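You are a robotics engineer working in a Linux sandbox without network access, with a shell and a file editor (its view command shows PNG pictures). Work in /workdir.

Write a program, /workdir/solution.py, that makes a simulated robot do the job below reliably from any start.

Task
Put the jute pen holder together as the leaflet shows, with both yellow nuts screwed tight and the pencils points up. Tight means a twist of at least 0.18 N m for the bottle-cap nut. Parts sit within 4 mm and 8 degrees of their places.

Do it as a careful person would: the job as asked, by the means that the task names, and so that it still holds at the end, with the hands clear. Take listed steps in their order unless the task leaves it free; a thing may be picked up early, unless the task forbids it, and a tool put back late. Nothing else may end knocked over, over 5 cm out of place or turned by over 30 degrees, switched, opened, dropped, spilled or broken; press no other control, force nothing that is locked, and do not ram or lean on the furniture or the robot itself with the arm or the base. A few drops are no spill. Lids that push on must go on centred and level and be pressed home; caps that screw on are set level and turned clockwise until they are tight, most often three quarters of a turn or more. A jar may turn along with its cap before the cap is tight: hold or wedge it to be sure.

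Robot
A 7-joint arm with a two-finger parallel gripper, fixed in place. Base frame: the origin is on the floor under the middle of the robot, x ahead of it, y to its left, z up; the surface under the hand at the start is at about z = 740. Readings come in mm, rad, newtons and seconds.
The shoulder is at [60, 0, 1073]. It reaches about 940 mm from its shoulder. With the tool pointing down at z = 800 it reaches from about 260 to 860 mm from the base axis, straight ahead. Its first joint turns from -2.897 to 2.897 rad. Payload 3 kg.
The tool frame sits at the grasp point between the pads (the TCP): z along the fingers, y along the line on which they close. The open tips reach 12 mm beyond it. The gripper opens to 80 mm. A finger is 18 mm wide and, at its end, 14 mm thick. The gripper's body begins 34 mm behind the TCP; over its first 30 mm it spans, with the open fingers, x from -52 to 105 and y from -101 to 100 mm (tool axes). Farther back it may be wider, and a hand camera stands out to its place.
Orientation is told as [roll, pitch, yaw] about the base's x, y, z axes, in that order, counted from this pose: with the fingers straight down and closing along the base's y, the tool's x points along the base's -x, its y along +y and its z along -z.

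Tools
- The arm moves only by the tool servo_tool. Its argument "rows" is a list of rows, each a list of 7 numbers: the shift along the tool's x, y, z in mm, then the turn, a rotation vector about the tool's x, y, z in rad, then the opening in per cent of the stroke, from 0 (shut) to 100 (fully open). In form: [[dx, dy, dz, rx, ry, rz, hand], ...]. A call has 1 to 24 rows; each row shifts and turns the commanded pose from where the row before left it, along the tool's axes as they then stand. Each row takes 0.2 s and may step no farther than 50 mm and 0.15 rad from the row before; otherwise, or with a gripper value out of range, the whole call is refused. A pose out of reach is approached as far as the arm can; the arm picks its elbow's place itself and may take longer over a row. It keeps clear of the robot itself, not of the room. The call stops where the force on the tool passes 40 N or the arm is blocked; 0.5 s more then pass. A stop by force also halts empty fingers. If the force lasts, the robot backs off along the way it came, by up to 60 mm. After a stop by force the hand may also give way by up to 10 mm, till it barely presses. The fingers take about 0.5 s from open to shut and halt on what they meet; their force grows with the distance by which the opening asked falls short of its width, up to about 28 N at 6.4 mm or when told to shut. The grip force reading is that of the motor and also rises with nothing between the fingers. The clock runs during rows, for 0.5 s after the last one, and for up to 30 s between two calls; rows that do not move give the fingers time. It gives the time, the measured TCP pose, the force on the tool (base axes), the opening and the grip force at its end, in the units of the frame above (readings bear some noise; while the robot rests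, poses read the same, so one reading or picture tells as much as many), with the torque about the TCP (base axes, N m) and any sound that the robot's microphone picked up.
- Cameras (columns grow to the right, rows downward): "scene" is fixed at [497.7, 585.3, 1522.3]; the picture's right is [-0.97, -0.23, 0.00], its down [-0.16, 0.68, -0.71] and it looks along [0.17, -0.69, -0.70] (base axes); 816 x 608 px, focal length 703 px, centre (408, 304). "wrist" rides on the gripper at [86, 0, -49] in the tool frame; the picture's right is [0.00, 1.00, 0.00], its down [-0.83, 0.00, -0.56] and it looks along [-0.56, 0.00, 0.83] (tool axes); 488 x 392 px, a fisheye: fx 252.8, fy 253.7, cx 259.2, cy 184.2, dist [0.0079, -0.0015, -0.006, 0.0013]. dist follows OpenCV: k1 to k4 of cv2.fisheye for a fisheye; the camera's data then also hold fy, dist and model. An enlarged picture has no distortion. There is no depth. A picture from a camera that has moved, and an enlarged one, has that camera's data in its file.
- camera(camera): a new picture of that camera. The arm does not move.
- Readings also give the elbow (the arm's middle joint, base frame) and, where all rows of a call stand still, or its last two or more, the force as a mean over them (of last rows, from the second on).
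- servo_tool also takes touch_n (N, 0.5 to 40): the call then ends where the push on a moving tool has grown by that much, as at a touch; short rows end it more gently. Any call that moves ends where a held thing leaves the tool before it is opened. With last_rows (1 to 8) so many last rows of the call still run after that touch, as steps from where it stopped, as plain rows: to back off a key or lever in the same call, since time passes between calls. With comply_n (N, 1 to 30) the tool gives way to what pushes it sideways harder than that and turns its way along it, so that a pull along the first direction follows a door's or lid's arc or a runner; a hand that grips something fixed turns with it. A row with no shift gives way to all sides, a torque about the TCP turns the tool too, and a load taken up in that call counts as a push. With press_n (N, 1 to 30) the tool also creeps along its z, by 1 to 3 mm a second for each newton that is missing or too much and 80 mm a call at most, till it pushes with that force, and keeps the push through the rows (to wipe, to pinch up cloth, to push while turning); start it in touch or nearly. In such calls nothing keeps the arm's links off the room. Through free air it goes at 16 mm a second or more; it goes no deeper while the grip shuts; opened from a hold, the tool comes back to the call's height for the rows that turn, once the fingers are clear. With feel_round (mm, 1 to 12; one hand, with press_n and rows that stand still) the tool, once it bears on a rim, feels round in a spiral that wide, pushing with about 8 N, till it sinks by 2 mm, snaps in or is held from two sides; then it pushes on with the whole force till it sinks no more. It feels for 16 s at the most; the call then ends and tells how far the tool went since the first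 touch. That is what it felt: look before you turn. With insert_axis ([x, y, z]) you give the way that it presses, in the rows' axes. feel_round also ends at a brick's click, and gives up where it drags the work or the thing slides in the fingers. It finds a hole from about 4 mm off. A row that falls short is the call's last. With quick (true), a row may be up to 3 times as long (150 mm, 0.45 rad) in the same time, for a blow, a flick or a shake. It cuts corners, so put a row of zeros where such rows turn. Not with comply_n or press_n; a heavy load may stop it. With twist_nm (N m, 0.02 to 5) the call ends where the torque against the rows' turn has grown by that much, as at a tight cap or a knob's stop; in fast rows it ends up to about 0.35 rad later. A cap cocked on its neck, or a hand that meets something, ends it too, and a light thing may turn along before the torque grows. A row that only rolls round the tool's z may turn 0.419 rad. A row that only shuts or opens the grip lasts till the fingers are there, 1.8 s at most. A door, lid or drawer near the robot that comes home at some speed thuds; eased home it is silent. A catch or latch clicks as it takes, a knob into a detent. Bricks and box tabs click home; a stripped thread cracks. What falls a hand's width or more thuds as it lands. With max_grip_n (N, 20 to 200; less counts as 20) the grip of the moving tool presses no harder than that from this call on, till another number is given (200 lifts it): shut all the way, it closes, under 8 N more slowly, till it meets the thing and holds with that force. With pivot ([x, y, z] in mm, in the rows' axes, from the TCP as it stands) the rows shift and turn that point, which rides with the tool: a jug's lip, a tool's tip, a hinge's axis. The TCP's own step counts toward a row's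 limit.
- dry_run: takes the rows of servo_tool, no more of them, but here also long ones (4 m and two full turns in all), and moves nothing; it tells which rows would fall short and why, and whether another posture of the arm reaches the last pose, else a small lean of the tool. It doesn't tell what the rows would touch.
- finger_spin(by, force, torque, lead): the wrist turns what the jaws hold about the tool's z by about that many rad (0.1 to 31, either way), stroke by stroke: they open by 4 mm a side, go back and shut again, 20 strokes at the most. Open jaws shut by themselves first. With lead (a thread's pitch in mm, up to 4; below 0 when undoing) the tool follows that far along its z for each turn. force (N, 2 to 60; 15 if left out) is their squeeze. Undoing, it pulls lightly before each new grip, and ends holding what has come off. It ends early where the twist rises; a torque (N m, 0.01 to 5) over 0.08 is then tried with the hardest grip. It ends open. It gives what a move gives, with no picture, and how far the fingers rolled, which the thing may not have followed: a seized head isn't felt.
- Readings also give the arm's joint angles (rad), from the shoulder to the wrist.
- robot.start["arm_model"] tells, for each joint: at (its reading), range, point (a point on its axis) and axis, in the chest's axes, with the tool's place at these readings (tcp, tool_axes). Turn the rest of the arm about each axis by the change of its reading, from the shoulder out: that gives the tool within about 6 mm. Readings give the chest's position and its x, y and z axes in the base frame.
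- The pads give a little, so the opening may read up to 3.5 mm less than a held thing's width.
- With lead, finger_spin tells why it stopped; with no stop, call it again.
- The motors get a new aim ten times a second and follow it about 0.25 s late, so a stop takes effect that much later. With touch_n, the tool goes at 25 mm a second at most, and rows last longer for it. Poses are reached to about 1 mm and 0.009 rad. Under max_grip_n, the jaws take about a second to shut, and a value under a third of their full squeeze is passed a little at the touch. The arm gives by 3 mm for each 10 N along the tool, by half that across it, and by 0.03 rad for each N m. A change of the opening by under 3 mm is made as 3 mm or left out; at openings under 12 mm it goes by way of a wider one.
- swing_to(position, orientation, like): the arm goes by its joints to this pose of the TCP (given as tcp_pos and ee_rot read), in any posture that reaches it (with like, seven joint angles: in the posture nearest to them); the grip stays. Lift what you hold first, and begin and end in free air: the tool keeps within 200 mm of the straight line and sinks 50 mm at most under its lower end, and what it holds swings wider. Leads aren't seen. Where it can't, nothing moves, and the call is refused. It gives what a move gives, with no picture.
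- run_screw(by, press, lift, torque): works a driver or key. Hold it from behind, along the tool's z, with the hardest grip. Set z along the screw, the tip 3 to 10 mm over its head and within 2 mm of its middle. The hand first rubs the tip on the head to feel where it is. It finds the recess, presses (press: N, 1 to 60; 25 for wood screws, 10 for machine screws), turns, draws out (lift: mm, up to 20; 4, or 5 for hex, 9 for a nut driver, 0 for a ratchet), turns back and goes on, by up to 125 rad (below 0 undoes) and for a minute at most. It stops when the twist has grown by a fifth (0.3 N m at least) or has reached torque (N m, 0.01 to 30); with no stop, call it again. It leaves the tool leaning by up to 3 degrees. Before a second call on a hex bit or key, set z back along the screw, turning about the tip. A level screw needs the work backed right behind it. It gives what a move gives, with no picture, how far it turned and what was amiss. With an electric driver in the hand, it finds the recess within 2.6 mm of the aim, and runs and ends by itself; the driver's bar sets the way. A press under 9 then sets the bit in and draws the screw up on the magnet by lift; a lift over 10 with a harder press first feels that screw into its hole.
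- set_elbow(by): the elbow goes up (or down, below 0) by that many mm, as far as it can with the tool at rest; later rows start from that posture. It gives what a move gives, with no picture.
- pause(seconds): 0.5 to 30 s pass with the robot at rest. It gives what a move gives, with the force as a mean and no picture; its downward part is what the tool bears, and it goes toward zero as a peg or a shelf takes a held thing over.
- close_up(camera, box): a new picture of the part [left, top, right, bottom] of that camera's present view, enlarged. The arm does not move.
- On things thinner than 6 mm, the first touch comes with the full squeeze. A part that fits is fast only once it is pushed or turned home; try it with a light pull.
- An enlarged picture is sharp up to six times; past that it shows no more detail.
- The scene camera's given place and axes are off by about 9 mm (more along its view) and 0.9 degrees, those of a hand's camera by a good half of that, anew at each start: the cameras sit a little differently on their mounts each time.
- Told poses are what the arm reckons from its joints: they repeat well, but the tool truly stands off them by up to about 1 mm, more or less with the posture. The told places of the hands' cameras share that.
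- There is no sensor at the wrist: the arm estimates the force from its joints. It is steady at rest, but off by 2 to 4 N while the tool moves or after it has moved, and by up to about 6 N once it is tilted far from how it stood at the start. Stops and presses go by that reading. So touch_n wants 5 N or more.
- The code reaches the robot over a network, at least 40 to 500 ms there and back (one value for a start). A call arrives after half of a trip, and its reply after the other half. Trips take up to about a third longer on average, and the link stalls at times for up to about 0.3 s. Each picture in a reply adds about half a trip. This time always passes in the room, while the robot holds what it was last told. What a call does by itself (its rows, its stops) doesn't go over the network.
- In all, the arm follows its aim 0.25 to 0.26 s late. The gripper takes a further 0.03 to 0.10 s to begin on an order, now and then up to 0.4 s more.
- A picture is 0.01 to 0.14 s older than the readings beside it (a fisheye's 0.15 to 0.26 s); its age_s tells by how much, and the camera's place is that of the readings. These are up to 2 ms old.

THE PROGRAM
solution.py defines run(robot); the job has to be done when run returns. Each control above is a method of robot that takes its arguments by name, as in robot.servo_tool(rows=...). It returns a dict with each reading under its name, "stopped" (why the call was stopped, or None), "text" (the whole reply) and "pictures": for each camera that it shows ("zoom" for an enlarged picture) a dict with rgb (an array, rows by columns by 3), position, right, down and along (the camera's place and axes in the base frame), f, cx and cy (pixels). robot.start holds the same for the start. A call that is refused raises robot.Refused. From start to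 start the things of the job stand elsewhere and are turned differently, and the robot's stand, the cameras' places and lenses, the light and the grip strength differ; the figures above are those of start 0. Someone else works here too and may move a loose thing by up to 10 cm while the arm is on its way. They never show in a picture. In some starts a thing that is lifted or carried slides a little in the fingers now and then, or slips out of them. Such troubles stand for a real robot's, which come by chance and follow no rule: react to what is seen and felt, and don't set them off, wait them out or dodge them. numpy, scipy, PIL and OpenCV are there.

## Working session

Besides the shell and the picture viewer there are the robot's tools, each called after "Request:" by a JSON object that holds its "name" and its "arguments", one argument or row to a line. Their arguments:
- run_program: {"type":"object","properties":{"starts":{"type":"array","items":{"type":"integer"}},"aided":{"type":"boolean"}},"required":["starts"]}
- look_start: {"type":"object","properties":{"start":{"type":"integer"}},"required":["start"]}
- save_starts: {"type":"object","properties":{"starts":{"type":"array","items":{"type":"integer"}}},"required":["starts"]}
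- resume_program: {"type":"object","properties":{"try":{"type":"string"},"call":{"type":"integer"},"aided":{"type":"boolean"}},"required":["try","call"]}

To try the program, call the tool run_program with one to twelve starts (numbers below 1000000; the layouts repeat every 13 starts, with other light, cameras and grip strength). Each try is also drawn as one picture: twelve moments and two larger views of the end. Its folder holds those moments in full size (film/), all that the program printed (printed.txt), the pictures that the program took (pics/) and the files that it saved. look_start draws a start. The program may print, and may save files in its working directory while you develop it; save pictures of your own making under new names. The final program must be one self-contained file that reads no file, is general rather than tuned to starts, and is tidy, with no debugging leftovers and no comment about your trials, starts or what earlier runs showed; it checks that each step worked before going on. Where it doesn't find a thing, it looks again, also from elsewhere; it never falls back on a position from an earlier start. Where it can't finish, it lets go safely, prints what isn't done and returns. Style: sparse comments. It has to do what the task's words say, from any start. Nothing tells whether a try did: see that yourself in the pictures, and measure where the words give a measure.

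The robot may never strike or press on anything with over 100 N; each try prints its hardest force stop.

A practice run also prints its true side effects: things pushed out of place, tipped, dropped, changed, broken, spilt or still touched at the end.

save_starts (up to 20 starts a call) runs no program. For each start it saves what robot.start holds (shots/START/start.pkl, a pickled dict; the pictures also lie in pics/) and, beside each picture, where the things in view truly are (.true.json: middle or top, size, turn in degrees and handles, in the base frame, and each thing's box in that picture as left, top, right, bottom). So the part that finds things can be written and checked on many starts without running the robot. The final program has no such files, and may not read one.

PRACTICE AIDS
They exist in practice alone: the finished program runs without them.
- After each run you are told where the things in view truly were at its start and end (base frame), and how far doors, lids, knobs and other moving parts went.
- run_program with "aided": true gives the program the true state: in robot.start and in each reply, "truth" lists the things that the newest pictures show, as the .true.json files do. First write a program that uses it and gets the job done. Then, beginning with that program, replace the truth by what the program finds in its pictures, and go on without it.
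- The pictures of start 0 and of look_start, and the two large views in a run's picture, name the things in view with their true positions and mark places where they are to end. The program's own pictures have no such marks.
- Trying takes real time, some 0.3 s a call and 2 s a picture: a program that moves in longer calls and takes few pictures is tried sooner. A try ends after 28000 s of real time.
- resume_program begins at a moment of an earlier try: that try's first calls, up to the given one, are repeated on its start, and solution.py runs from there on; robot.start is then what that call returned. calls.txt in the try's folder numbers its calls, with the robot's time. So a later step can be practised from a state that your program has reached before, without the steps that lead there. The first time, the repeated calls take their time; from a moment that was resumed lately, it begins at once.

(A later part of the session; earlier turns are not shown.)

```bash
cd /workdir; cat src/h_plan.py src/i_move.py
```

```text
# ---------------------------------------------------------------- choosing grasps

PAD = 3.0
EYE = np.array([86.0, 0.0, -49.0])
ROUND = np.arange(0, 360, 10) * DEG
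TWOFOLD = np.array([0, np.pi])
TILTS = (0, 10, 18, 25, 32, 40, 47, 54, -10, -20, -30, -38, -46, -54)
HAND_POINTS = np.vstack([solid.edges(EZ, 25)[0] for solid in HAND])


class Grasp:
    """The tool's pose in a part's frame, with the pads' middle at a point of it."""

    def __init__(self, point, width, tilt, yaw=0, roll=0, cost=0.0):
        axes = tool_axes(yaw * DEG, tilt * DEG, roll * DEG)
        self.pose = Pose(np.array(point, float) - axes[:, 2] * PAD, axes)
        self.width, self.cost = width, cost + 0.4 * (tilt / 20) ** 2 + 0.1 * abs(roll)


def over(floor, tilt):
    """The lowest height of the pads' middle that keeps the tips off a floor."""
    return floor + 10.6 * np.cos(tilt * DEG) + 8.5 * abs(np.sin(tilt * DEG))


def round_grasps(width, heights):
    """Across a round part: by its middle, or a little short of it where the hand leans far."""
    return [Grasp((-np.sign(t) * short, 0, max(h, over(0, t))), width, t, cost=c + 0.6 * short)
            for t in TILTS for h, c in heights for short in ((0, 5) if abs(t) > 28 else (0,))]


def grasps(kind):
    """The ways to hold a part, the turns about its axis that leave it the same, and how it may be rocked."""
    if kind.endswith("can"):
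        top = TALL if kind == "tall can" else SHORT
        return round_grasps(50, [(top - 17, 0), (top - 8, 2), (top / 2, 2)]), ROUND, (0, 6, -6)
    if kind == "reel":
        return round_grasps(26, [(20, 0), (26, 2), (32, 5)]), ROUND, (0, 8, -8, 16, -16)
    if kind == "nut":
        return round_grasps(30, [(0, 0), (17, 4)]), ROUND, (0, 7, -7, 14, -14)
    if kind.endswith("bangle"):
        return round_grasps(60, [(0, 0)]), ROUND, (0,)
    if kind == "yoke":
        return [Grasp((x, 0, max(z, over(floor, t))), width, t, yaw=180, roll=r, cost=x / 30 + c)
                for x, width in ((44, 68), (52, 68), (79, 32)) for z, floor, c in ((4, -8, 0), (8, -2, 1.5))
                for t in (0, 8, 16, 25, 34) for r in (0, -5, 5, -10, 10) if width * np.tan(abs(r) * DEG) < 7
                ], TWOFOLD, (0,)
    if kind.endswith("divider"):
        holds = [(t, DIVIDER - depth, c) for t in TILTS for depth, c in ((5, 0), (1, 1.5))]
        faces = [Grasp((x, 0, h), 4, t, cost=c + 0.5 + abs(x - 13 * np.sign(-t or 1)) / 13)
                 for x in (0, 13, -13) for t, h, c in holds]
        edges = [Grasp((0, 0, h), 50, t, yaw=90 + skew, cost=c + abs(skew) / 5)
                 for skew in (0, 11, -11) for t, h, c in holds]
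        lying = [Grasp((0, np.sign(t) * 12.3, DIVIDER - 6), 50, t, yaw=90, cost=5) for t in (46, 60, -46, -60)]
        return faces + edges + lying, TWOFOLD, (0,)
    return [Grasp((np.sign(t) * high, 0, z), 7, t, cost=c + abs(z - 72) / 10 + abs(t - 54) / 40 - 0.4 * (t / 20) ** 2)
            for z in (62, 72, 82) for high, c in ((1.5, 0), (4, 1), (10.7, 6)) for t in (46, 54, 62, 70, -68, -78)
            ], np.arange(0, 360, 6) * DEG, (0,)


def clearance(solids, tool, points):
    local = tool.inv()(points)
    near = local[(np.abs(local - (20, 0, -80)) < (115, 130, 125)).all(1)]
    return min([25.0] + [solid.distance(near).min() for solid in solids if len(near)])


def way_out(tool):
    """Upwards, in the plane between the pads."""
    return unit(EZ - tool.R[:, 1] * tool.R[2, 1])


class Stance:
    """A pose of the tool on a part, how wide the fingers may open there, and what speaks against it."""

    def __init__(self, pose, spin, cost):
        self.pose, self.spin, self.cost = pose, spin, cost
        self.opening = self.room = self.joints = None
        self.lift = self.stroke = 0


class Site:
    """Where a part is to be taken or left."""

    def __init__(self, kin, world, thing, pose, gaps, hover):
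        self.kin, self.world, self.thing, self.pose = kin, world, thing, pose
        self.gaps, self.hover = gaps, hover
        self.hard, self.low, self.tall = world.obstacles(pose.p, thing)

    def stances(self, grasp, spins, rocks=(0,), lift=0):
        """Stances within reach, the handiest first."""
        found = []
        for spin, rock in itertools.product(spins, rocks):
            tool = self.pose.up(lift) * Pose(R=rot(EZ * spin)) * grasp.pose
            if tool.R[2, 2] > -0.15 or abs(tool.R[2, 1]) > 0.45:
                continue
            middle, axes = tool(EZ * PAD), rot(np.cross(tool.R[:, 1], EZ) * rock * DEG) @ tool.R
            tool = Pose(middle - axes[:, 2] * PAD, axes)
            slack = self.kin.slack(tool)
            if slack > 0:
                heading = np.arctan2(-tool.R[0, 1], tool.R[1, 1])
                cost = 0.25 * abs(wrap(heading - self.kin.azimuth(tool.p))) + 0.25 * abs(rock)
                found.append(Stance(tool, spin, cost + 4 * np.exp(-slack / 15) + 4 * np.exp(-slack / 3)))
        return sorted(found, key=lambda stance: stance.cost)

    def admits(self, stance, width):
        """Checks a stance against the surroundings and the arm, and adds to its cost."""
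        pose, table = stance.pose, self.world.table
        body = pose(HAND_POINTS)[:, 2].min() - table
        tips = pose([(x, y * (width / 2 + 19), 12) for x in (-7, 7) for y in SIDES])
        if body < 2 or tips[:, 2].min() < table + 0.3:
            return False
        body = min(body, clearance(HAND, pose, self.hard))
        if body < 0.5:
            return False
        options = []
        for gap in self.gaps:
            opening = min(width + 2 * gap, 80)
            room = min(clearance(fingers(opening), pose.moved(way_out(pose) * h), self.hard) for h in (0, 9))
            options.append((0.3 * max(0, 3.5 - room) ** 2 + 0.3 * (self.gaps[0] - gap), opening, room))
            if room > 3.5:
                break
        cost, stance.opening, room = min(options)
        stance.room = min(room, body)
        q = stance.joints = self.kin.posture(pose) if room > 0 else None
        high = None if q is None else self.kin.solve(pose.up(self.hover), q)
        if high is None or self.world.arm_room(*self.kin.forward(q)[:2]) < 0:
            return False
        cost += 0.06 * max(0, 9 - body) ** 2 + 3 * (clearance(HAND, pose, self.tall) < 3)
        cost += 6 * (clearance(HAND + fingers(stance.opening), pose, self.low) < 3)
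        cost += 2 * self.world.hidden(pose.up(self.hover)(EYE), pose(EZ * PAD), self.thing)
        cost += 7 * self.world.ill_luck(pose)
        stance.cost += cost + max(self.kin.strain(q), self.kin.strain(high))
        return True

    def best(self, stances, width, limit):
        best = None
        for stance in stances:
            if stance.cost >= limit:
                break
            if self.admits(stance, width) and stance.cost < limit:
                best, limit = stance, stance.cost
        return best

    def stroke(self, stances, width):
        """The best clockwise run of stances, told by its first one."""
        usable = {round(s.spin / DEG / 10) % 36: s for s in stances
                  if self.admits(s, width) and s.room > 2.5 and s.cost < 6}
        best = None
        for first, stance in usable.items():
            run = [stance]
            while len(run) < 15 and (first - len(run)) % 36 in usable:
                run.append(usable[(first - len(run)) % 36])
                if np.abs(run[-1].joints - run[-2].joints).max() > 0.6:
                    break
                cost = np.mean([s.cost for s in run]) + 25 / (len(run) - 1)
                if len(run) > 4 and (not best or cost < best[0]):
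                    best = cost, stance, (len(run) - 1) * 10 * DEG
        if best:
            cost, stance, stance.stroke = best
            stance.cost = cost
            return stance


class Target(Site):
    """Where a part is to be left. Where the hand cannot follow it down, it may drop by so much."""

    def __init__(self, kin, world, thing, pose, host=None, drop=0):
        super().__init__(kin, world, thing, pose, (4, 3), 60)
        self.host, self.drop = host, drop

    def lift(self, grasp):
        if not self.host:
            return self.drop
        points = self.host.points()
        for lift in range(0, self.drop + 1, 2):
            tool = self.pose.up(lift) * grasp.pose
            if clearance(HAND, tool, points) > 2.5 and clearance(fingers(grasp.width), tool, points) > 1:
                return lift
        return None

    def stance(self, grasp, limit=60):
        lift = self.lift(grasp)
        if lift is None:
            return None
        put = self.best(self.stances(grasp, grasps(self.thing.kind)[1], lift=lift), grasp.width, limit - 0.12 * lift)
        if put:
            put.lift, put.cost = lift, put.cost + 0.12 * lift
        return put


def plan_move(thing, target):
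    """The best grasp for taking a part to a target, with the stance to take it in, or None."""
    family, spins, rocks = grasps(thing.kind)
    here = Site(target.kin, target.world, thing, thing.pose, (7, 5, 3), 50)
    own = part(thing.kind, Pose()).points()
    best, limit = None, 40
    for grasp in sorted(family, key=lambda g: g.cost):
        if grasp.cost < limit and clearance(HAND, grasp.pose, own) >= 2:
            pick = here.best(here.stances(grasp, spins, rocks), grasp.width, limit - grasp.cost)
            put = pick and target.stance(grasp, limit - grasp.cost - pick.cost)
            if put:
                best, limit = (grasp, pick), grasp.cost + pick.cost + put.cost
    return best


def plan_strokes(kin, world, nut, seat):
    """The stance that allows the longest turns of a nut in its seat, or None."""
    site = Site(kin, world, nut, seat, (4, 3), 60)
    best, limit = None, 14
    for grasp in sorted(grasps("nut")[0], key=lambda g: g.cost):
        stance = grasp.cost + 2 < limit and site.stroke(site.stances(grasp, ROUND), grasp.width)
        if stance and grasp.cost + stance.cost < limit:
            best, limit = stance, grasp.cost + stance.cost
    return best


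# ---------------------------------------------------------------- getting about

class Mover:
    """Takes the hand, and what it holds, from place to place without touching anything."""

    def __init__(self, arm, eyes, world):
        self.arm, self.kin, self.eyes, self.world = arm, arm.kin, eyes, world
        self.held = None

    def outline(self):
        """Points on the hand and its load, in the tool's frame."""
        points = [HAND_POINTS, *(solid.edges(EZ, 25)[0] for solid in fingers(self.arm.width))]
        return np.vstack(points + ([self.held.points()[::7]] if self.held else []))

    def check_grip(self):
        if self.held and not self.arm.gripping:
            raise Setback(f"the {self.held.kind} slipped out")

    def feel(self, *args):
        done = self.arm.feel(*args)
        self.check_grip()
        return done

    def go(self, *poses, **options):
        done = self.arm.move(*poses, **options)
        self.check_grip()
        if not done:
            self.world.mishaps.append(poses[-1])
            raise Setback("the way was blocked")

    def raised(self, pose, joints, level, points):
        """The pose lifted till its lowest point is at that level, and drawn in if the reach asks for it."""
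        high = pose.up(max(0, self.world.table + level - pose(points)[:, 2].min()))
        if high.p[2] > pose.p[2]:
            high = high.moved(unit(self.kin.shoulder - high.p) * (1, 1, 0) * max(0, 3 - self.kin.slack(high)))
        return high, self.kin.solve(high, joints)

    def inward(self, pose, joints):
        """The pose drawn towards the middle of the bench."""
        pose = pose.moved(unit(self.world.middle - pose.p) * (130, 130, 0))
        return pose, None if joints is None else self.kin.solve(pose, joints)

    def sweep(self, a, b):
        return [self.kin.forward(q) for q in np.linspace(a, b, int(np.abs(b - a).max() / 0.05) + 2)]

    def route(self, goal, joints, sky, points):
        """Poses and postures to swing through: the lowest safe way, or else the roomiest."""
        tops = [thing.points()[:, 2].max() - self.world.table for thing in self.world.loose]
        best, most = None, 0
        for detours in ((), (1,), (0,), (0, 1)):
            for level in range(int(max([50] + tops)) + 20, 340, 20):
                ends = [self.raised(self.arm.pose, self.arm.joints, level, points),
                        self.raised(goal, joints, level, points)]
                stops = [ends[0], *(self.inward(*ends[i]) for i in detours), ends[1]]
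                if all(q is not None for _, q in stops):
                    room = min(min(sky.room(pose(points)), self.world.arm_room(pose, arm) + 22)
                               for (_, a), (_, b) in zip(stops, stops[1:]) for pose, arm, _ in self.sweep(a, b))
                    if room > 12:
                        return stops
                    if room > most + 1:
                        best, most = stops, room
        if not best:
            raise Setback("no free way was found")
        return best

    def travel(self, goal, joints=None, opening=None):
        arm = self.arm
        joints = self.kin.posture(goal) if joints is None else self.kin.solve(goal, joints)
        if joints is None:
            raise Setback("a place is out of reach")
        sky, points, start = self.world.skyline(), self.outline(), arm.pose
        turn = rotvec(start.R.T @ goal.R)
        line = [Pose(start.p + (goal.p - start.p) * t, start.R @ rot(turn * t)) for t in np.linspace(0, 1, 12)]
        rooms = [sky.room(pose(points)) for pose in line]
        slight = np.linalg.norm((goal.p - start.p)[:2]) < 8 and np.linalg.norm(turn) < 0.05
        if np.abs(joints - arm.joints).max() > 0.5 or (min(rooms) < 12 and not slight):
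            (first, _), *stops = self.route(goal, joints, sky, points)
            if first.p[2] > start.p[2] + 2:
                self.go(first, step=30, rest=0)
            for pose, q in stops:
                if not arm.swing(pose, q):
                    self.go(*(p for p, _, _ in self.sweep(arm.joints, q)[2:-1:2]), pose)
                self.check_grip()
                if np.linalg.norm(arm.pose.p - pose.p) > 15:
                    self.world.mishaps.append(goal)
                    raise Setback("the way was blocked")
        arm.opening = arm.opening if self.held else opening or arm.opening
        self.go(goal, step=25)

    def vantage(self, points, distance, turn=0, tilt=-10, *without):
        """Goes where the camera sees the points well, as nearly as may be from the given side."""
        points = np.reshape(points, (-1, 3))
        centre, sky, outline = points.mean(0), self.world.skyline(), self.outline()
        options = []
        for t, lean, far in itertools.product((0, 35, -35, 70, -70, 115, -115, 160), (-20, 0, 18), (0, 60, 130)):
            axes = tool_axes(self.kin.azimuth(centre) + t * DEG, lean * DEG)
            pose = self.eyes.looking_at(centre, axes, distance + far)
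            if self.kin.slack(pose) > 10 and sky.room(pose(outline)) > 25:
                hidden = self.world.hidden(pose(EYE), points[::len(points) // 30 + 1], *without)
                cost = abs(wrap((t - turn) * DEG)) + abs(lean - tilt) / 40 + far / 80
                options.append((cost + 4 * hidden + 7 * self.world.ill_luck(pose), pose))
        for _, pose in sorted(options, key=lambda option: option[0]):
            joints = self.kin.posture(pose)
            if joints is not None and self.world.arm_room(*self.kin.forward(joints)[:2]) > 10:
                return self.travel(pose, joints)
        raise Setback("a place cannot be looked at")
```

```bash
cd /workdir; cat src/j_scout.py
```

```text
# ---------------------------------------------------------------- finding things

LYING = rot(EY * 90 * DEG)
KIT = {"yoke": 1, "base": 1, "tall can": 1, "short can": 1, "orange divider": 1, "blue divider": 1,
       "red pencil": 1, "yellow pencil": 1, "blue pencil": 1, "red bangle": 2, "green bangle": 2, "nut": 2, "reel": 2}
# places to look down on, in the frame of the yoke on its cradle
OVERVIEWS = ((20, -300), (-220, -300), (-220, -40), (30, -60), (290, 0), (270, -280))


def rests(kind):
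    """How a part may lie over the table's origin, with the turns to try: as laid out, then as fallen."""
    half, full, one = np.arange(0, 180, 6) * DEG, np.arange(0, 360, 8) * DEG, [0.0]
    if kind.endswith("pencil"):
        return [(Pose((-PENCIL / 2, 0, z), LYING), np.arange(0, 180, 4) * DEG) for z in (18, 3.5)]
    if kind.endswith("divider"):
        return [(Pose(EZ * 4), half[::2]), (Pose((0, DIVIDER / 2, 2), rot(EX * 90 * DEG)), full)]
    if kind.endswith("can"):
        return [(Pose(), one), (Pose((-(TALL if kind == "tall can" else SHORT) / 2, 0, 25), LYING), full)]
    return {"yoke": [(Pose(EZ * 16), half), (Pose(), half)], "base": [(Pose(), full)],
            "reel": [(Pose(), one), (Pose((-REEL / 2, 0, 13.5), LYING), half[::2])],
            "nut": [(Pose(), one), (Pose((-NUT / 2, 0, 15), LYING), half[::2])]}.get(kind, [(Pose(), one)])


def middle(thing):
    points = np.vstack([solid.cloud for solid in thing.solids if solid.paint])
    return thing.pose((points.min(0) + points.max(0)) / 2)


def pointed(thing, view):
    """How much lighter than its surroundings the place of a pencil's cone is."""
    if not thing.kind.endswith("pencil"):
        return 0
    cone = thing.pose([(0, 0, z) for z in (118.5, 120.5, 122.5, 124.5)])
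    side = unit(np.cross(thing.pose.R[:, 2], cone[0] - view.camera.p))
    left, centre, right = (view.sample(view.project(cone + side * k)[None]).mean() + 10 for k in (-7, 0, 7))
    return np.clip(np.log(2 * centre / (left + right)), -0.15, 0.15)


def match(thing, views, frame, sigma, others, trials=None, reaches=(2.5, 1.2, 0.8), step=1.5):
    """The thing shifted and turned about a frame to fit the views, and how much of its outline fits."""
    relative = frame.inv() * thing.pose
    sights = [Sight(view, thing, lambda x, view=view: (view.camera, frame.nudged(x) * relative),
                    [view.hand, *others], step) for view in views]
    x, share = fit(sights, sigma, trials, reaches)
    return thing.at(frame.nudged(x) * relative), share


class Scout:
    """Finds the parts and keeps the world up to date."""

    def __init__(self, arm, eyes, mover, world):
        self.arm, self.eyes, self.mover, self.world = arm, eyes, mover, world
        self.frame = None
        self.sure = 0.58    # the share of an outline that has to fit
        self.searches = 0   # how often the missing part has been looked for

    def settle(self, thing, views, reach, *without, height=0.7, extra=()):
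        """Fits a resting thing within reach (mm) of where it is thought to be."""
        centre = middle(thing)
        turns = thing.pose.lean > 0.3 or thing.kind in ("base", "yoke") or thing.kind.endswith("divider")
        turn = reach / np.linalg.norm(thing.points() - centre, axis=1).max() * 0.7 if turns else 1e-4
        trials = grid(6, i0=(reach, reach / 8), i1=(reach, reach / 8), i5=(turn * turns, turn / 5))
        fine = views[0].dist is None
        return match(thing, views, Pose(centre), (reach, reach, height, 1e-3, 1e-3, turn),
                     [*self.world.around(centre, thing, *without), *extra], trials,
                     (2.5, 1.2, 0.8) if fine else (4, 3), 1.5 if fine and thing.kind != "base" else 3)

    def overview(self, spot):
        """A wide picture from well above the leaflet."""
        kin = self.arm.kin
        for tilt in (-20, -8, 4, 16):
            pose = self.eyes.looking_at(spot, tool_axes(kin.azimuth(spot), tilt * DEG), 400)
            pose = pose.up(max(0, self.world.table + 295 - pose.p[2]))
            if kin.slack(pose) > 15 and kin.posture(pose) is not None:
                self.mover.travel(pose, opening=80)
                return [self.eyes.wide()]
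        return []

    def first_sight(self):
        """Roughly where the yoke is, from the first pictures or else from a look round."""
        kin, table = self.arm.kin, self.world.table
        pictures = self.arm.robot.start["pictures"]
        scene = View(pictures["scene"])
        scene.clear = np.ones(scene.rgb.shape[:2], bool)
        views = [scene, self.eyes.wrist(pictures["wrist"])]
        heading = kin.azimuth(self.arm.pose.p)
        for turn in (0, 35, -35, 70, -70, 0):
            found = [Chart([view], table, kin.shoulder, 950).find(part("yoke", Pose(EZ * 16)), np.arange(18) * 10 * DEG, 1)[0]
                     for view in views]
            score, pose = max(found, key=lambda pair: pair[0], default=(0, None))
            if score > 0.25:
                return pose
            views = self.overview(flat(*kin.shoulder[:2], table, heading + turn * DEG)(EX * 480))
        raise Setback("the kit is not to be seen")

    def set_frame(self, yoke):
        frame = flat(*yoke.p[:2], self.world.table, yoke.yaw)
        self.frame = frame.turned(np.pi, frame.p) if frame.inv()(self.arm.kin.shoulder)[1] > 0 else frame
        self.world.middle = self.frame((0, -230, 0))

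    def calibrate_on_fingers(self, views):
        eyes = self.eyes
        eyes.correction, _ = fit([self.finger_sight(view) for view in views], [5, 5, 5, 0.003, 0.003, 0.003],
                                 grid(6, i0=(9, 0.75), i1=(9, 0.75), i2=(9, 1.5)), (1.5, 0.8))

    @staticmethod
    def finger_sight(view):
        return Sight(view, Thing("fingers", fingers(view.width, True), view.tool),
                     lambda x: (view.told.nudged(x[:6]), view.tool), step=1.0)

    def finger_views(self, opening):
        self.arm.grip(opening)
        return [self.eyes.zoom(self.arm.pose((0, side * (opening / 2 + 7), 2)), 17) for side in SIDES]

    def calibrate_on_base(self, finger_views):
        """The camera's mounting and the table's height, from the base as seen from all sides."""
        world, base, views = self.world, self.world.base, []
        for turn, tilt in ((0, -20), (0, 18), (70, 0), (-70, 0), (160, 0)):
            self.mover.vantage(base.pose([(u, 0, 25) for u in (-100, 0, 100)]), 245, turn, tilt, base)
            views += [self.eyes.zoom(base.pose((u, 0, 25)), 80) for u in (-65, 65)]
        sights = [Sight(view, base, lambda x, view=view: (view.told.nudged(x[:6]), base.pose.nudged(x[6:])),
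                        [view.hand, *world.around(base.pose.p, base)], 3) for view in views]
        sigma = [5, 5, 5, 0.012, 0.012, 0.012, 10, 10, 10, 1e-3, 1e-3, 0.05]
        x, _ = fit(sights, sigma, None, (8, 5, 2.5), np.r_[self.eyes.correction, np.zeros(6)])
        x, share = fit(sights + [self.finger_sight(view) for view in finger_views], sigma, None, (1.5, 1, 0.8), x)
        if share < 0.5:
            raise Setback("the base does not look the same from all sides")
        self.eyes.correction = x[:6]
        world.table += x[8]

    def chart(self, views, centre, reach, *without):
        chart = Chart(views, self.world.table, centre, reach)
        for thing in self.world.things(*without):
            if thing.solids[0].paint:
                chart.explain(thing)
        return chart

    def candidates(self, chart, kind, ways, near, count):
        """Where things of a kind may be, with their merits, the likeliest first."""
        found = []
        spent = [middle(thing) for thing in self.world.things() if thing.kind == kind]
        for rest, yaws in ways:
            for score, pose in chart.find(part(kind, rest), yaws, count):
                if score > 0.15:
                    thing, share = self.settle(part(kind, pose), chart.views, 12, height=0.01)
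                    centre = middle(thing)
                    if kind == "base" or all(np.linalg.norm((centre - p)[:2]) > 20 for p in spent):
                        astray = min(np.linalg.norm(centre - near), 300) + 2 * max(
                            np.linalg.norm(centre - self.world.middle) - 400, 0)
                        found.append((0.7 * score + 1.4 * share - astray / 1500, thing))
        return sorted(found, key=lambda pair: -pair[0])

    def take_stock(self, views, kinds):
        """Fills the world with the likeliest things of these kinds."""
        world = self.world
        world.base, world.loose, world.fixed = None, [], []
        chart = self.chart(views, self.frame((0, -120, 0)), 560)
        for kind in kinds:
            for _ in range(KIT[kind]):
                found = self.candidates(chart, kind, rests(kind)[:1], world.middle, 7 if kind == "reel" else 3)
                if found and found[0][0] > 0.3:
                    thing = found[0][1]
                    chart.explain(thing)
                    if kind == "base":
                        world.base = thing
                    else:
                        world.loose.append(thing)
                    if kind == "yoke":
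                        self.set_frame(thing.pose)
                        world.fixed = [part("cradle", self.frame), self.find_leaflet(views)]
                        chart.explain(world.fixed[-1])
        if not world.base or not world.fixed:
            raise Setback("the base or the yoke is not to be seen")
        self.map_table(chart)

    def find_leaflet(self, views):
        guess = self.frame * Pose((0, 100, 0))
        return match(part("leaflet", guess), views, guess, (80, 80, 0.01, 1e-3, 1e-3, 0.3), [],
                     grid(6, i0=(72, 6), i1=(45, 3), i5=(0.24, 0.015)), (8, 4, 3), 5)[0]

    def map_table(self, chart):
        """The wall at the table's far side, the bare wood, and whatever else lies there."""
        world, frame = self.world, self.frame
        wood, seen = chart.layer("wood", 0)
        places = np.stack([chart.x, chart.y, np.full(wood.shape, world.table)], -1)
        u, v, _ = np.moveaxis(frame.inv()(places), -1, 0)
        side = -np.sign(frame.inv()(self.arm.kin.shoulder)[0])

        def edge(outward, band):
            for reach in range(300, 560, 4):
                strip = band & (np.abs(outward - reach - 12) < 12) & (seen > 0.5)
                if strip.sum() > 50 and wood[strip].mean() < 0.15:
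                    return reach
            return 560

        far, front = edge(side * u, np.abs(v + 170) < 170), edge(-v, np.abs(u) < 250)
        world.walls = [Thing("wall", [box((side * (far + 20), side * (far + 60)), (-600, 500), (0, 600))], frame)]
        top = (side * u < far - 10) & (-v < front - 10) & (v < 220) & (seen > 0.5)
        odd = ndimage.binary_opening(top & ((wood < 0.25) | (chart.layer("beech", 24)[0] > 0.4)), iterations=2)
        odd = places[odd][::3]
        world.clutter = odd[np.min([thing.distance(odd) for thing in world.things()], 0) > 16, :2]
        world.bare = places[ndimage.binary_erosion(top, iterations=20) & (wood > 0.5)][::17, :2]

    def examine_racks(self):
        """A closer look at the pencils and the dividers, which also tells where their racks are."""
        world = self.world
        for name, rack, turn in (("pencil", "pencil rack", 0), ("divider", "divider rack", -35)):
            things = [thing for thing in world.loose if thing.kind.endswith(name)]
            if things:
                points = np.vstack([thing.points()[::40] for thing in things])
                self.mover.vantage(points, 230, turn, 0, *things)
                view = self.eyes.zoom(points, 25)
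                for thing in things:
                    thing.pose = self.recognise(thing, view, 12)[0].pose
                centre = np.mean([thing.pose(EZ * 64.5 * (name == "pencil")) for thing in things], 0)
                world.fixed.append(part(rack, flat(*centre[:2], world.table, self.frame.yaw)))

    def recognise(self, thing, view, reach):
        """Fits a loose thing in a close-up; a long one may lie either way round."""
        poses = [thing.pose]
        if thing.pose.lean > 0.3:
            poses = [thing.pose.turned(turn, middle(thing)).moved(thing.pose.R[:, 2] * shift)
                     for turn in TWOFOLD for shift in (0, -14, 14)]
        seen, share = max((self.settle(thing.at(pose), [view], reach, thing) for pose in poses),
                          key=lambda pair: pair[1] + pointed(pair[0], view))
        for angle in ROUND[::6] if share < 0.75 else ():
            guess = seen.at(thing.pose.moved(rot(EZ * angle) @ EX * 2 * reach))
            other, better = self.settle(guess, [view], reach, thing)
            if better > share + 0.1:
                seen, share = other, better
        return seen, share

    def confirm(self, guesses):
        """Goes to look at a place closely; takes the guess that fits best into the world, if one fits."""
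        world, points = self.world, guesses[0].points()[::20]
        world.loose.append(guesses[0])
        try:
            self.mover.vantage(points, 190, 70 * (self.searches - 1), 0, guesses[0])
        except Setback:
            return False
        finally:
            world.loose.pop()
        view = self.eyes.zoom(points, 28)
        seen, share = max((self.recognise(guess, view, 14) for guess in guesses), key=lambda pair: pair[1])
        if share > self.sure:
            world.loose.append(seen)
            places = np.column_stack([world.clutter, np.full(len(world.clutter), world.table)])
            world.clutter = world.clutter[seen.distance(places) > 16]
        return share > self.sure

    def search(self, kind, near):
        """Looks for a missing part from more and more places."""
        near = np.r_[near[:2], self.world.table]
        spots = sorted((self.frame((u, v, 0)) for u, v in OVERVIEWS), key=lambda spot: np.linalg.norm(spot - near))
        self.searches += 1
        views, tried = [], []
        for spot in (near, *spots):
            views += self.overview(spot)
            if not views:
                continue
            ranked = self.candidates(self.chart(views[-3:], spot, 330), kind, rests(kind), near, 5)
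            found = [thing for merit, thing in ranked if merit > 0.5 / self.searches]
            for _ in range(3):
                found = [thing for thing in found if all(np.linalg.norm(middle(thing) - p) > 20 for p in tried)]
                if found:
                    tried.append(middle(found[0]))
                    if self.confirm([thing for thing in found if np.linalg.norm(middle(thing) - tried[-1]) < 45]):
                        self.searches = 0
                        return
        raise Setback(f"the {kind} is not to be found")

    def find_base(self):
        world = self.world
        views = self.overview(world.base.pose.p)
        chart = self.chart(views, world.base.pose.p, 280, world.base, *world.fitted)
        found = views and self.candidates(chart, "base", rests("base"), world.base.pose.p, 2)
        if not found:
            raise Setback("the base is not to be found")
        world.move_base(found[0][1].pose)
        points = world.base.points()[::100]
        self.mover.vantage(points, 245, 0, 0, world.base, *world.fitted)
        self.locate_base(self.eyes.zoom(points, 20), 14)

    def locate_base(self, view, reach, *extra):
        """Refines the base's place; tells whether it was seen."""
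        seen, share = self.settle(self.world.base, [view], reach, extra=extra)
        if share > 0.35:
            self.world.move_base(flat(*seen.pose.p[:2], self.world.table, seen.pose.yaw))
        return share > 0.35

    def survey(self):
        world, eyes = self.world, self.eyes
        self.set_frame(self.first_sight())
        views = [view for u, v in OVERVIEWS for view in self.overview(self.frame((u, v, 0)))]
        gains = white_balance(views)
        eyes.gains = eyes.gains * gains
        for view in views:
            view.rgb *= gains
        finger_views = self.finger_views(80) + self.finger_views(30)
        self.calibrate_on_fingers(finger_views)
        self.take_stock([eyes.correct(view) for view in views], list(KIT)[:4])
        self.calibrate_on_base(finger_views)
        self.take_stock([eyes.correct(view) for view in views], KIT)
        self.examine_racks()
```

```bash
cd /workdir; cat src/k_job.py
```

```text
# ---------------------------------------------------------------- the leaflet's steps

class Step:
    """A part, its seat on the base, and the heights at which it must pass something on its way down."""

    def __init__(self, kind, seat, gates=(), play=1.3, host=None, drop=0, screw=False):
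        self.kind, self.seat, self.gates = kind, seat, gates
        self.play, self.host, self.drop, self.screw = play, host, drop, screw
        self.turned = 0.0

    def __str__(self):
        return ("tighten the " if self.screw else "fit the ") + self.kind


def leaflet():
    tall, short = SLAB + TALL, SLAB + SHORT
    yoke, cross = SLAB + REEL, short + EARS - DIVIDER
    cans = {"tall can": (-CAN_X, tall), "short can": (CAN_X, short)}
    steps = [Step(kind, flat(cans[kind][0], ROW, SLAB), [(COLLAR_TOP, "base")]) for kind in ("short can", "tall can")]
    steps += [Step("reel", flat(s * STUD_X, ROW, SLAB), [(STUD_TOP, "base")], 1.0) for s in SIDES]
    steps += [Step("yoke", flat(0, ROW, yoke), [(tall, "tall can"), (short, "short can"), (STUD_TOP, "base")], 1.1)]
    for s in SIDES[::-1]:
        steps += [Step("nut", flat(s * STUD_X, ROW, yoke + YOKE + THREAD), [(STUD_TOP, "base")], 1.1),
                  Step("nut", flat(s * STUD_X, ROW, yoke + YOKE), screw=True)]
    for paint, host, layer in (("red", "tall can", 0), ("green", "short can", 0),
                               ("green", "tall can", 1), ("red", "short can", 1)):
        (u, top), height = cans[host], yoke + YOKE + layer * BANGLE
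        steps.append(Step(paint + " bangle", flat(u, ROW, height), [(top, host)], 1.3, host, top - height - 14))
    steps.append(Step("orange divider", flat(CAN_X, ROW, cross), [(short, "short can")], 1.3, "short can", 10))
    steps.append(Step("blue divider", flat(CAN_X, ROW, cross, np.pi / 2),
                      [(cross + DIVIDER, "orange divider"), (cross + DIVIDER / 2, "orange divider")],
                      0.8, "short can", 10))
    return steps + [Step(paint + " pencil", flat(i * HOLE_X, HOLE_Y, SLAB + 2), [(BLOCK_TOP, "base")], 1.0)
                    for i, paint in ((-1, "red"), (0, "yellow"), (1, "blue"))]


THREAD, PITCH = 3.0, 1.0
TIGHT, JAMMED = 0.22, 1.0
SQUEEZE = 14
# sideways tries at a gate, in units of the play: towards the camera and across
NUDGES = ((0, 0), (1, 0), (-1, 0), (2, 0), (-2, 0), (0, 1), (0, -1), (3, 0), (-3, 0))


class Job:
    def __init__(self, robot):
        self.arm = Arm(robot)
        self.eyes = Eyes(self.arm)
        self.world = World(740.0)
        self.mover = Mover(self.arm, self.eyes, self.world)
        self.scout = Scout(self.arm, self.eyes, self.mover, self.world)
        self.left = leaflet()
        self.surveyed = False
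        self.grasp = None   # how the held part was taken
        self.chances = 0    # tries left with this grip
        self.astray = None  # a part whose place is in doubt

    def fitted(self, kind):
        return next((thing for thing in self.world.things(*self.world.loose) if thing.kind == kind), None)

    def target(self, thing, step):
        return Target(self.arm.kin, self.world, thing, self.world.base.pose * step.seat,
                      self.fitted(step.host), step.drop)

    def stopovers(self, thing):
        """Where a part can be left to get a better grip on it: upright if possible, else lying."""
        world, kind = self.world, thing.kind
        spot = Pose(world.base.pose.inv()(world.free_spot(thing.pose.p, self.arm.kin.shoulder, thing)))
        quarters = [flat(0, 0, 0, k * np.pi / 2) for k in range(4)]
        if kind == "yoke":
            return [Step(kind, world.base.pose.inv() * self.scout.frame.up(16))]
        if kind.endswith("pencil"):
            return [Step(kind, spot * turn * rests(kind)[1][0], drop=drop) for drop in (6, 10) for turn in quarters]
        upright = [Step(kind, spot * flat(0, 0, 0, k * np.pi / 4), drop=drop)
                   for drop in (0, 5, 10) for k in range(4 if kind.endswith("divider") else 1)]
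        return upright + [Step(kind, spot * turn * lying, drop=4) for lying, _ in rests(kind)[1:2] for turn in quarters]

    # ------------------------------------------------------------ taking

    def plan_aside(self, thing):
        plans = (plan_move(thing, self.target(thing, stopover)) for stopover in self.stopovers(thing))
        return next((plan for plan in plans if plan), None)

    def blockers(self, thing):
        """The loose parts that keep the hand from a part, the likeliest first."""
        world = self.world
        loose, world.loose = world.loose, [thing]
        plan = self.plan_aside(thing)
        world.loose = loose
        room = {other: clearance(HAND + fingers(plan[1].opening), plan[1].pose, other.points())
                for other in loose if plan and other is not thing}
        return sorted((other for other in room if room[other] < 5), key=room.get)

    def choose(self, things, step):
        """A part with a grasp and a stance to take it in, and whether it can go straight to its seat."""
        awkward = []
        for thing in sorted(things, key=lambda t: np.linalg.norm(t.pose.p - self.arm.kin.shoulder)):
            plan = plan_move(thing, self.target(thing, step))
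            if plan and (sum(p.cost for p in plan) < 11 or thing.parked or step.kind.endswith(("yoke", "pencil"))):
                return thing, *plan, True
            awkward += [(thing, *plan, True)] if plan else []
        plan = self.plan_aside(thing)
        if plan:
            return thing, *plan, False
        if awkward:
            return awkward[0]
        for other in self.blockers(thing):
            plan = self.plan_aside(other)
            if plan:
                return other, *plan, False
        raise Setback(f"the {step.kind} cannot be gripped where it is")

    def hover(self, thing, stance, sure):
        """Goes over a part and looks at it. Gives the pose to grip it in, or None if it is not there."""
        tips = stance.pose([(x, y * stance.opening / 2, 12) for x in (-9, 9) for y in SIDES])[:, 2].min()
        rise = way_out(stance.pose) * (thing.points()[:, 2].max() + 32 - tips)
        self.mover.travel(stance.pose.moved(rise), stance.joints, stance.opening)
        seen, share = self.scout.recognise(thing, self.eyes.zoom(thing.points()[::20], 22), 10)
        if share < sure:
            return None
        before, thing.pose = thing.pose, seen.pose
        return thing.pose * before.inv() * stance.pose

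    def descend(self, pose):
        arm, out = self.arm, way_out(pose)
        self.mover.go(pose.moved(out * ((arm.pose.p - pose.p) @ out - 18)), step=9, rest=1)
        if not arm.feel(pose, 4, 8, 2) and np.linalg.norm(arm.pose.p - pose.p) > 3:
            self.world.mishaps.append(pose)
            raise Setback("the hand met something on its way down")

    def close_on(self, width):
        arm, opening = self.arm, self.arm.opening
        arm.grip(width - SQUEEZE)
        if not arm.gripping or arm.width > width + 4:
            arm.grip(opening)
            raise Setback("the grip missed")

    def withdraw(self, height):
        start = self.arm.pose
        self.mover.go(start.moved(way_out(start) * 20), step=7, rest=0, free=False)
        self.mover.go(start.moved(way_out(start) * height), step=15)

    def sideways(self, thing, tool):
        """The shift that brings a gripped part out from under whatever overhangs it."""
        own = thing.points()
        hard = self.world.obstacles(thing.pose.p, thing)[0]
        top = own[:, 2].max()
        above, beside = cKDTree(hard[hard[:, 2] > top + 1, :2]), hard[hard[:, 2] < top + 2]
        if top > self.world.table + 16 or above.query(own[:, :2])[0].min() > 3:
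            return np.zeros(3)
        ways = [rot(EZ * angle) @ EX for angle in ROUND]
        for distance in range(3, 100, 3):
            ways = [way for way in ways if thing.distance(beside - way * distance).min() > 1.5
                    and clearance(HAND + fingers(self.arm.width), tool.moved(way * distance), hard) > 1.5]
            for way in ways:
                if above.query((own + way * distance)[:, :2])[0].min() > 5:
                    return way * distance
        return np.zeros(3)

    def take(self, thing, grasp, pose):
        arm, height = self.arm, (self.arm.pose.p - pose.p) @ way_out(pose)
        self.descend(pose)
        off = pose.inv()(arm.pose.p) * (1, 0, 1)
        self.close_on(grasp.width)
        shift = self.sideways(thing, pose)
        self.world.loose.remove(thing)
        self.grasp, self.mover.held = grasp, thing.at(Pose(-off) * grasp.pose.inv())
        if shift.any():
            self.mover.go(arm.pose.up(1), pose.moved(shift + EZ), step=5)
        self.withdraw(height)

    def fetch(self, step):
        things = [thing for thing in self.world.loose if thing.kind == step.kind]
        if not things:
            return self.scout.search(step.kind, self.scout.frame((0, -150, 0)))
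        thing, grasp, stance, direct = self.choose(things, step)
        pose = self.hover(thing, stance, self.scout.sure)
        if pose is None:
            self.world.loose.remove(thing)
            self.astray = thing
        elif np.linalg.norm(pose.p - stance.pose.p) < 4 and angle_between(pose, stance.pose) < 0.06:
            self.chances = 3 if direct else 0
            self.take(thing, grasp, pose)

    # ------------------------------------------------------------ fitting

    def in_hand(self):
        return self.mover.held.at(self.arm.pose * self.mover.held.pose)

    def look_in_hand(self, view, others):
        """Measures how the part sits between the fingers; it may have slid."""
        held, across, up = self.mover.held, view.tool.R[:, 1], way_out(view.tool)
        thing = held.at(view.tool * held.pose)
        pads = Pose(view.tool(EZ * PAD), np.column_stack([np.cross(across, up), across, up]))
        if held.kind.endswith("can"):
            thing.solids = [solid.squashed(min(1, (view.width + 0.3) / 50)) for solid in held.solids]
        if held.kind == "yoke":
            seen, share = match(thing, [view], pads, (2, 0.4, 2, 0.015, 0.05, 0.015), others,
                                grid(6, i0=(9, 1), i2=(9, 1), i4=(0.18, 0.02)), step=1.0)
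        else:
            # One camera tells little of depth, so a part is taken to have sunk straight down unless more shows.
            seen, share = match(thing, [view], pads, (0.05, 0.4, 3, 0.01, 0.002, 0.01), others,
                                grid(6, i2=(12, 0.5)), (1.5, 1.0, 0.8), 1.0)
        for turn in (0, 0.35, -0.35, 0.7, -0.7):
            if share < (0.45 if turn else 0.85):
                guess = thing.at(pads * Pose(R=rot(EY * turn)) * pads.inv() * thing.pose)
                other, better = match(guess, [view], pads, (5, 0.6, 5, 0.03, 0.1, 0.03), others,
                                      grid(6, i0=(14, 1.4), i2=(14, 1.4), i4=(0.18, 0.02)), step=1.0)
                if better > share + 0.12:
                    seen, share = other, better
        if share < 0.2:
            raise Setback(f"the {held.kind} does not sit in the hand as it should")
        held.pose = view.tool.inv() * seen.pose

    def look_at_load(self, focus, margin):
        """A close-up of the held part and of these points."""
        points = self.in_hand().points()
        points = points[points[:, 2] < max(self.arm.pose.p[2] + 12, points[:, 2].min() + 10)][::20]
        view = self.eyes.zoom(np.vstack([points, focus]), margin)
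        self.look_in_hand(view, self.world.around(np.reshape(focus, (-1, 3)).mean(0)))
        return view

    def sight(self, step, gate):
        """Looks at the part and at what it has to pass; gives the latter's offset from its place."""
        world, (height, name) = self.world, gate
        mate, focus = self.fitted(name), world.base.pose((*step.seat.p[:2], height))
        view = self.look_at_load(focus, 22)
        turn = 0.03 if name.endswith("divider") else 0.002
        seen, share = match(mate, [view], Pose(focus), (1.0, 1.0, 0.6, turn / 2, turn / 2, turn),
                            [self.in_hand(), *world.around(focus, mate)],
                            grid(6, i0=(3.5, 0.5), i1=(3.5, 0.5)), (1.5, 1.0, 0.8), 1.0)
        return ((seen.pose * mate.pose.inv())(focus) - focus) * (1, 1, 0) * (share > 0.25)

    def tool_at(self, step, stance, height, offset=(0, 0, 0)):
        """The tool's pose that holds the part over its seat with its foot at that height above the table."""
        seat = (self.world.base.pose * step.seat).up(height - step.seat.p[2]).moved(offset)
        return seat * Pose(R=rot(EZ * stance.spin)) * self.mover.held.pose.inv()

    def foot(self):
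        return self.in_hand().pose.p[2] - self.world.table

    def check_hold(self, step, stance):
        """The stance was chosen for a certain hold; it may leave no room once the part has slid."""
        moved = self.mover.held.pose * self.grasp.pose
        shift, turn = np.linalg.norm(moved.p), np.linalg.norm(rotvec(moved.R))
        now = Stance(self.tool_at(step, stance, step.seat.p[2] + stance.lift + 2), stance.spin, 0)
        if turn > 0.16 or ((shift > 3 or turn > 0.04) and not self.target(self.in_hand(), step).admits(now, self.grasp.width)):
            raise Setback(f"the {self.mover.held.kind} has slid in the fingers")

    def pass_gate(self, step, stance, gate, depth):
        """Brings the part through a gate; gives the offset at which it went."""
        mover, height = self.mover, gate[0]
        toward = unit((self.arm.pose(EYE) - self.in_hand().pose.p) * (1, 1, 0))
        for along, across in NUDGES:
            offset = self.sight(step, gate) + step.play * (along * toward + across * np.cross(EZ, toward))
            self.check_hold(step, stance)
            for gap in (6, 3):
                if self.foot() > height + gap + 1 or gap == 3:
                    mover.go(self.tool_at(step, stance, height + gap, offset), step=6)
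            before = mover.held.pose
            mover.feel(self.tool_at(step, stance, depth, offset), 1.5, 6)
            if self.foot() < height - 3.2:
                self.look_at_load(self.in_hand().pose.p, 15)
                if self.foot() < height - 3.2 and angle_between(before, mover.held.pose) < 0.035:
                    return offset
            mover.go(self.arm.pose.up(max(2, height + 9 - self.foot())), step=5)
        raise Setback(f"the {step.kind} does not pass the {gate[1]}")

    def lower(self, step, stance):
        """Brings the part from above into its seat, or as near to it as the hand can follow."""
        mover, offset, end = self.mover, np.zeros(3), step.seat.p[2] + stance.lift
        for gate in step.gates:
            if self.foot() > gate[0] + 20:
                mover.go(self.tool_at(step, stance, gate[0] + (15 if gate is step.gates[0] else 8), offset), step=6)
            offset = self.pass_gate(step, stance, gate, max(gate[0] - 7, end + 1))
        if not step.gates:
            mover.go(self.tool_at(step, stance, end + 6), step=6)
        for _ in range(4):
            if self.foot() > end + 9:
                mover.feel(self.arm.pose.up(end + 4 - self.foot()), 4, 8, 0)
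            mover.feel(self.arm.pose.up(end - (stance.lift == 0) - self.foot()), 1.5, 6)
            if self.foot() < end + (3.5 if step.gates else 6):
                return
        if self.chances > 1 or not step.gates:
            raise Setback(f"the {step.kind} sticks on its way down")

    def place(self, step, stance):
        """Takes the held part to a seat and lets it go there."""
        arm, mover, world = self.arm, self.mover, self.world
        entry = step.gates[0][0] if step.gates else step.seat.p[2] + stance.lift
        mover.travel(self.tool_at(step, stance, entry + 42), stance.joints)
        view = self.look_at_load(world.base.points()[::200] if step.gates else self.in_hand().pose.p, 10)
        if step.gates and not self.scout.locate_base(view, 8, self.in_hand()):
            self.scout.find_base()
            raise Setback("the base was not where it had been")
        self.check_hold(step, stance)
        self.lower(step, stance)
        top, mover.held = self.in_hand().points()[:, 2].max(), None
        thing = part(step.kind, world.base.pose * step.seat * Pose(R=rot(EZ * stance.spin)))
        arm.grip(max(stance.opening, 13))
        return thing, max(top + 35 - arm.pose.p[2], 45)

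    def deliver(self, step):
        """Takes the held part to its seat or, when this grip is spent, to a stopover."""
        thing = self.in_hand()
        self.grasp.pose, self.chances = self.mover.held.pose.inv(), self.chances - 1
        for leg in [step] * (self.chances >= 0) + self.stopovers(thing):
            stance = self.target(thing, leg).stance(self.grasp)
            if stance:
                thing, height = self.place(leg, stance)
                if leg is step:
                    self.astray = thing
                else:
                    thing.parked = True
                    self.world.loose.append(thing)
                return self.withdraw(height)
        self.chances = 1
        raise Setback(f"there is no way to put the {thing.kind} down")

    def inspect(self, thing):
        """Looks at a seat; gives the part as seen in or above it, or None."""
        centre = middle(thing)
        view = self.eyes.zoom(np.vstack([thing.points()[::20], centre + EZ * 20]), 15)
        others = self.world.around(centre, thing)
        seen, share = match(thing, [view], Pose(centre), (1.2, 1.2, 6, 0.04, 0.04, 0.04), others,
                            grid(6, i0=(2, 1), i1=(2, 1), i2=(8, 0.7)), step=1.0)
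        return seen if share > (0.45 if thing.solids[0].paint in CLOSE_TO_WOOD else 0.27) else None

    def trace(self, step):
        """Finds out what has become of a part that is out of the hand; tells whether it is in its seat."""
        thing, near = part(step.kind, self.world.base.pose * step.seat), middle(self.astray)
        if self.astray.kind == step.kind and np.linalg.norm((near - middle(thing))[:2]) < 50:
            for turn in (None, 0, 70):
                if turn is not None:
                    self.world.fitted.append(thing)
                    try:
                        self.mover.vantage(thing.points()[::20], 170, turn, 0, thing)
                    finally:
                        self.world.fitted.pop()
                seen = self.inspect(thing)
                if seen and np.linalg.norm(middle(seen) - middle(thing)) < 4 and angle_between(seen.pose, thing.pose) < 0.12:
                    self.world.fitted.append(thing)
                    self.astray = None
                    return True
            if seen:
                self.world.loose.append(seen)
                self.astray = None
                return False
        self.scout.search(self.astray.kind, near)
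        self.astray = None
        return False

    # ------------------------------------------------------------ screwing

    def stroke(self, home, stance, axis):
        """Grips the nut, turns it and lets go; gives the twist that the fingers held at the end."""
        arm = self.arm

        def arc(start, end, step):
            return [home.turned(-a, axis) for a in np.linspace(start, end, int(abs(end - start) / step) + 2)[1:]]

        if angle_between(home, arm.pose) > 0.05:
            self.mover.go(*arc(angle_between(home, arm.aim), 0, 0.145), turn=0.149, rest=1)
        if np.linalg.norm((arm.pose.p - home.p)[:2]) > 0.9:
            self.mover.go(home, rest=1)
        self.close_on(30)
        poses = arc(0, stance.stroke - 0.06, 0.145) + arc(stance.stroke - 0.06, stance.stroke, 0.021)
        self.mover.go(*(pose.up(-1) for pose in poses), turn=0.149, free=False, twist_nm=JAMMED)
        loaded = arm.reading["torque"][2]
        arm.grip(stance.opening)
        return loaded - arm.reading["torque"][2]

    def tighten(self, step):
        """Turns the last nut down its stud till it has twice stood up to the fingers' full grip."""
        nut, seat = self.world.fitted[-1], self.world.base.pose * step.seat
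        stance = plan_strokes(self.arm.kin, self.world, nut, seat)
        if not stance:
            raise Setback("there is no room to turn the nut")
        stance.pose = nut.pose * seat.inv() * stance.pose
        home = self.hover(nut, stance, 0.35)
        if home is None:
            self.scout.find_base()
            raise Setback("the nut is not to be seen on its stud")
        self.descend(home)
        full, twists = THREAD / PITCH * 2 * np.pi, []
        while len(twists) < 2 or (max(twists) < TIGHT and len(twists) < 5):
            if step.turned > 2 * full:
                step.turned = 1.5 * full
                raise Setback("the nut does not come tight")
            twist = self.stroke(home, stance, nut.pose.p)
            sunk = PITCH * np.clip(full - step.turned, 0, stance.stroke) / (2 * np.pi)
            step.turned, home, nut.pose = step.turned + stance.stroke, home.up(-sunk), nut.pose.up(-sunk)
            if step.turned > 0.9 * full and twist > TIGHT / 2:
                twists.append(twist)
        self.withdraw(50)
        nut.pose = seat
        seen = self.inspect(nut)
        if not seen or seen.pose.p[2] > seat.p[2] + 2.2:
            raise Setback("the nut is not down on the yoke")
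        print(f"The nut stands up to a twist of {max(twists):.2f} N m.")
        return True

    # ------------------------------------------------------------ the whole job

    def do(self, step):
        """One attempt at a step; tells whether it is done."""
        if not self.surveyed:
            self.scout.survey()
            self.surveyed = True
        if step.screw:
            return self.tighten(step)
        if not self.mover.held and not self.astray:
            self.fetch(step)
        if self.mover.held:
            self.deliver(step)
        return bool(self.astray) and self.trace(step)

    def recover(self):
        """Gets the hand clear after a setback, and notes a part that it has lost."""
        arm, mover = self.arm, self.mover
        if mover.held and not arm.gripping:
            self.astray, mover.held = self.in_hand(), None
            arm.grip(self.grasp.width + 8)
        elif arm.gripping and not mover.held:
            arm.grip(arm.width + 8)
        points = arm.pose(mover.outline())
        rise = np.clip(25 - self.world.skyline().headroom(points), 0, 130)
        if rise > 1:
            arm.move(arm.pose.moved(way_out(arm.pose) * rise), step=5, touch_n=12)

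    def assemble(self):
        while self.left:
            for attempt in range(20):
                self.scout.sure = 0.58 - 0.008 * attempt
                try:
                    if self.do(self.left[0]):
                        break
                except (Setback, ValueError, self.arm.robot.Refused) as setback:
                    print(f"Trying to {self.left[0]}: {setback}.")
                    self.recover()
            else:
                return
            self.left.pop(0)
            self.world.mishaps.clear()

    def stand_back(self):
        """Puts down whatever is still in the hand, and lifts the hand clear."""
        arm = self.arm
        try:
            if self.mover.held:
                self.chances = 0
                self.deliver(self.left[0])
        except (Setback, ValueError, arm.robot.Refused):
            arm.move(arm.pose.up(self.world.table - arm.pose.p[2]), step=5, touch_n=6)
            arm.grip(self.grasp.width + 14)
        arm.move(arm.pose.up(60), step=5, touch_n=12)


def run(robot):
    job = Job(robot)
    job.assemble()
    job.stand_back()
    print("Not done: " + ", ".join(map(str, job.left)) + "." if job.left else "The pen holder is assembled.")
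```

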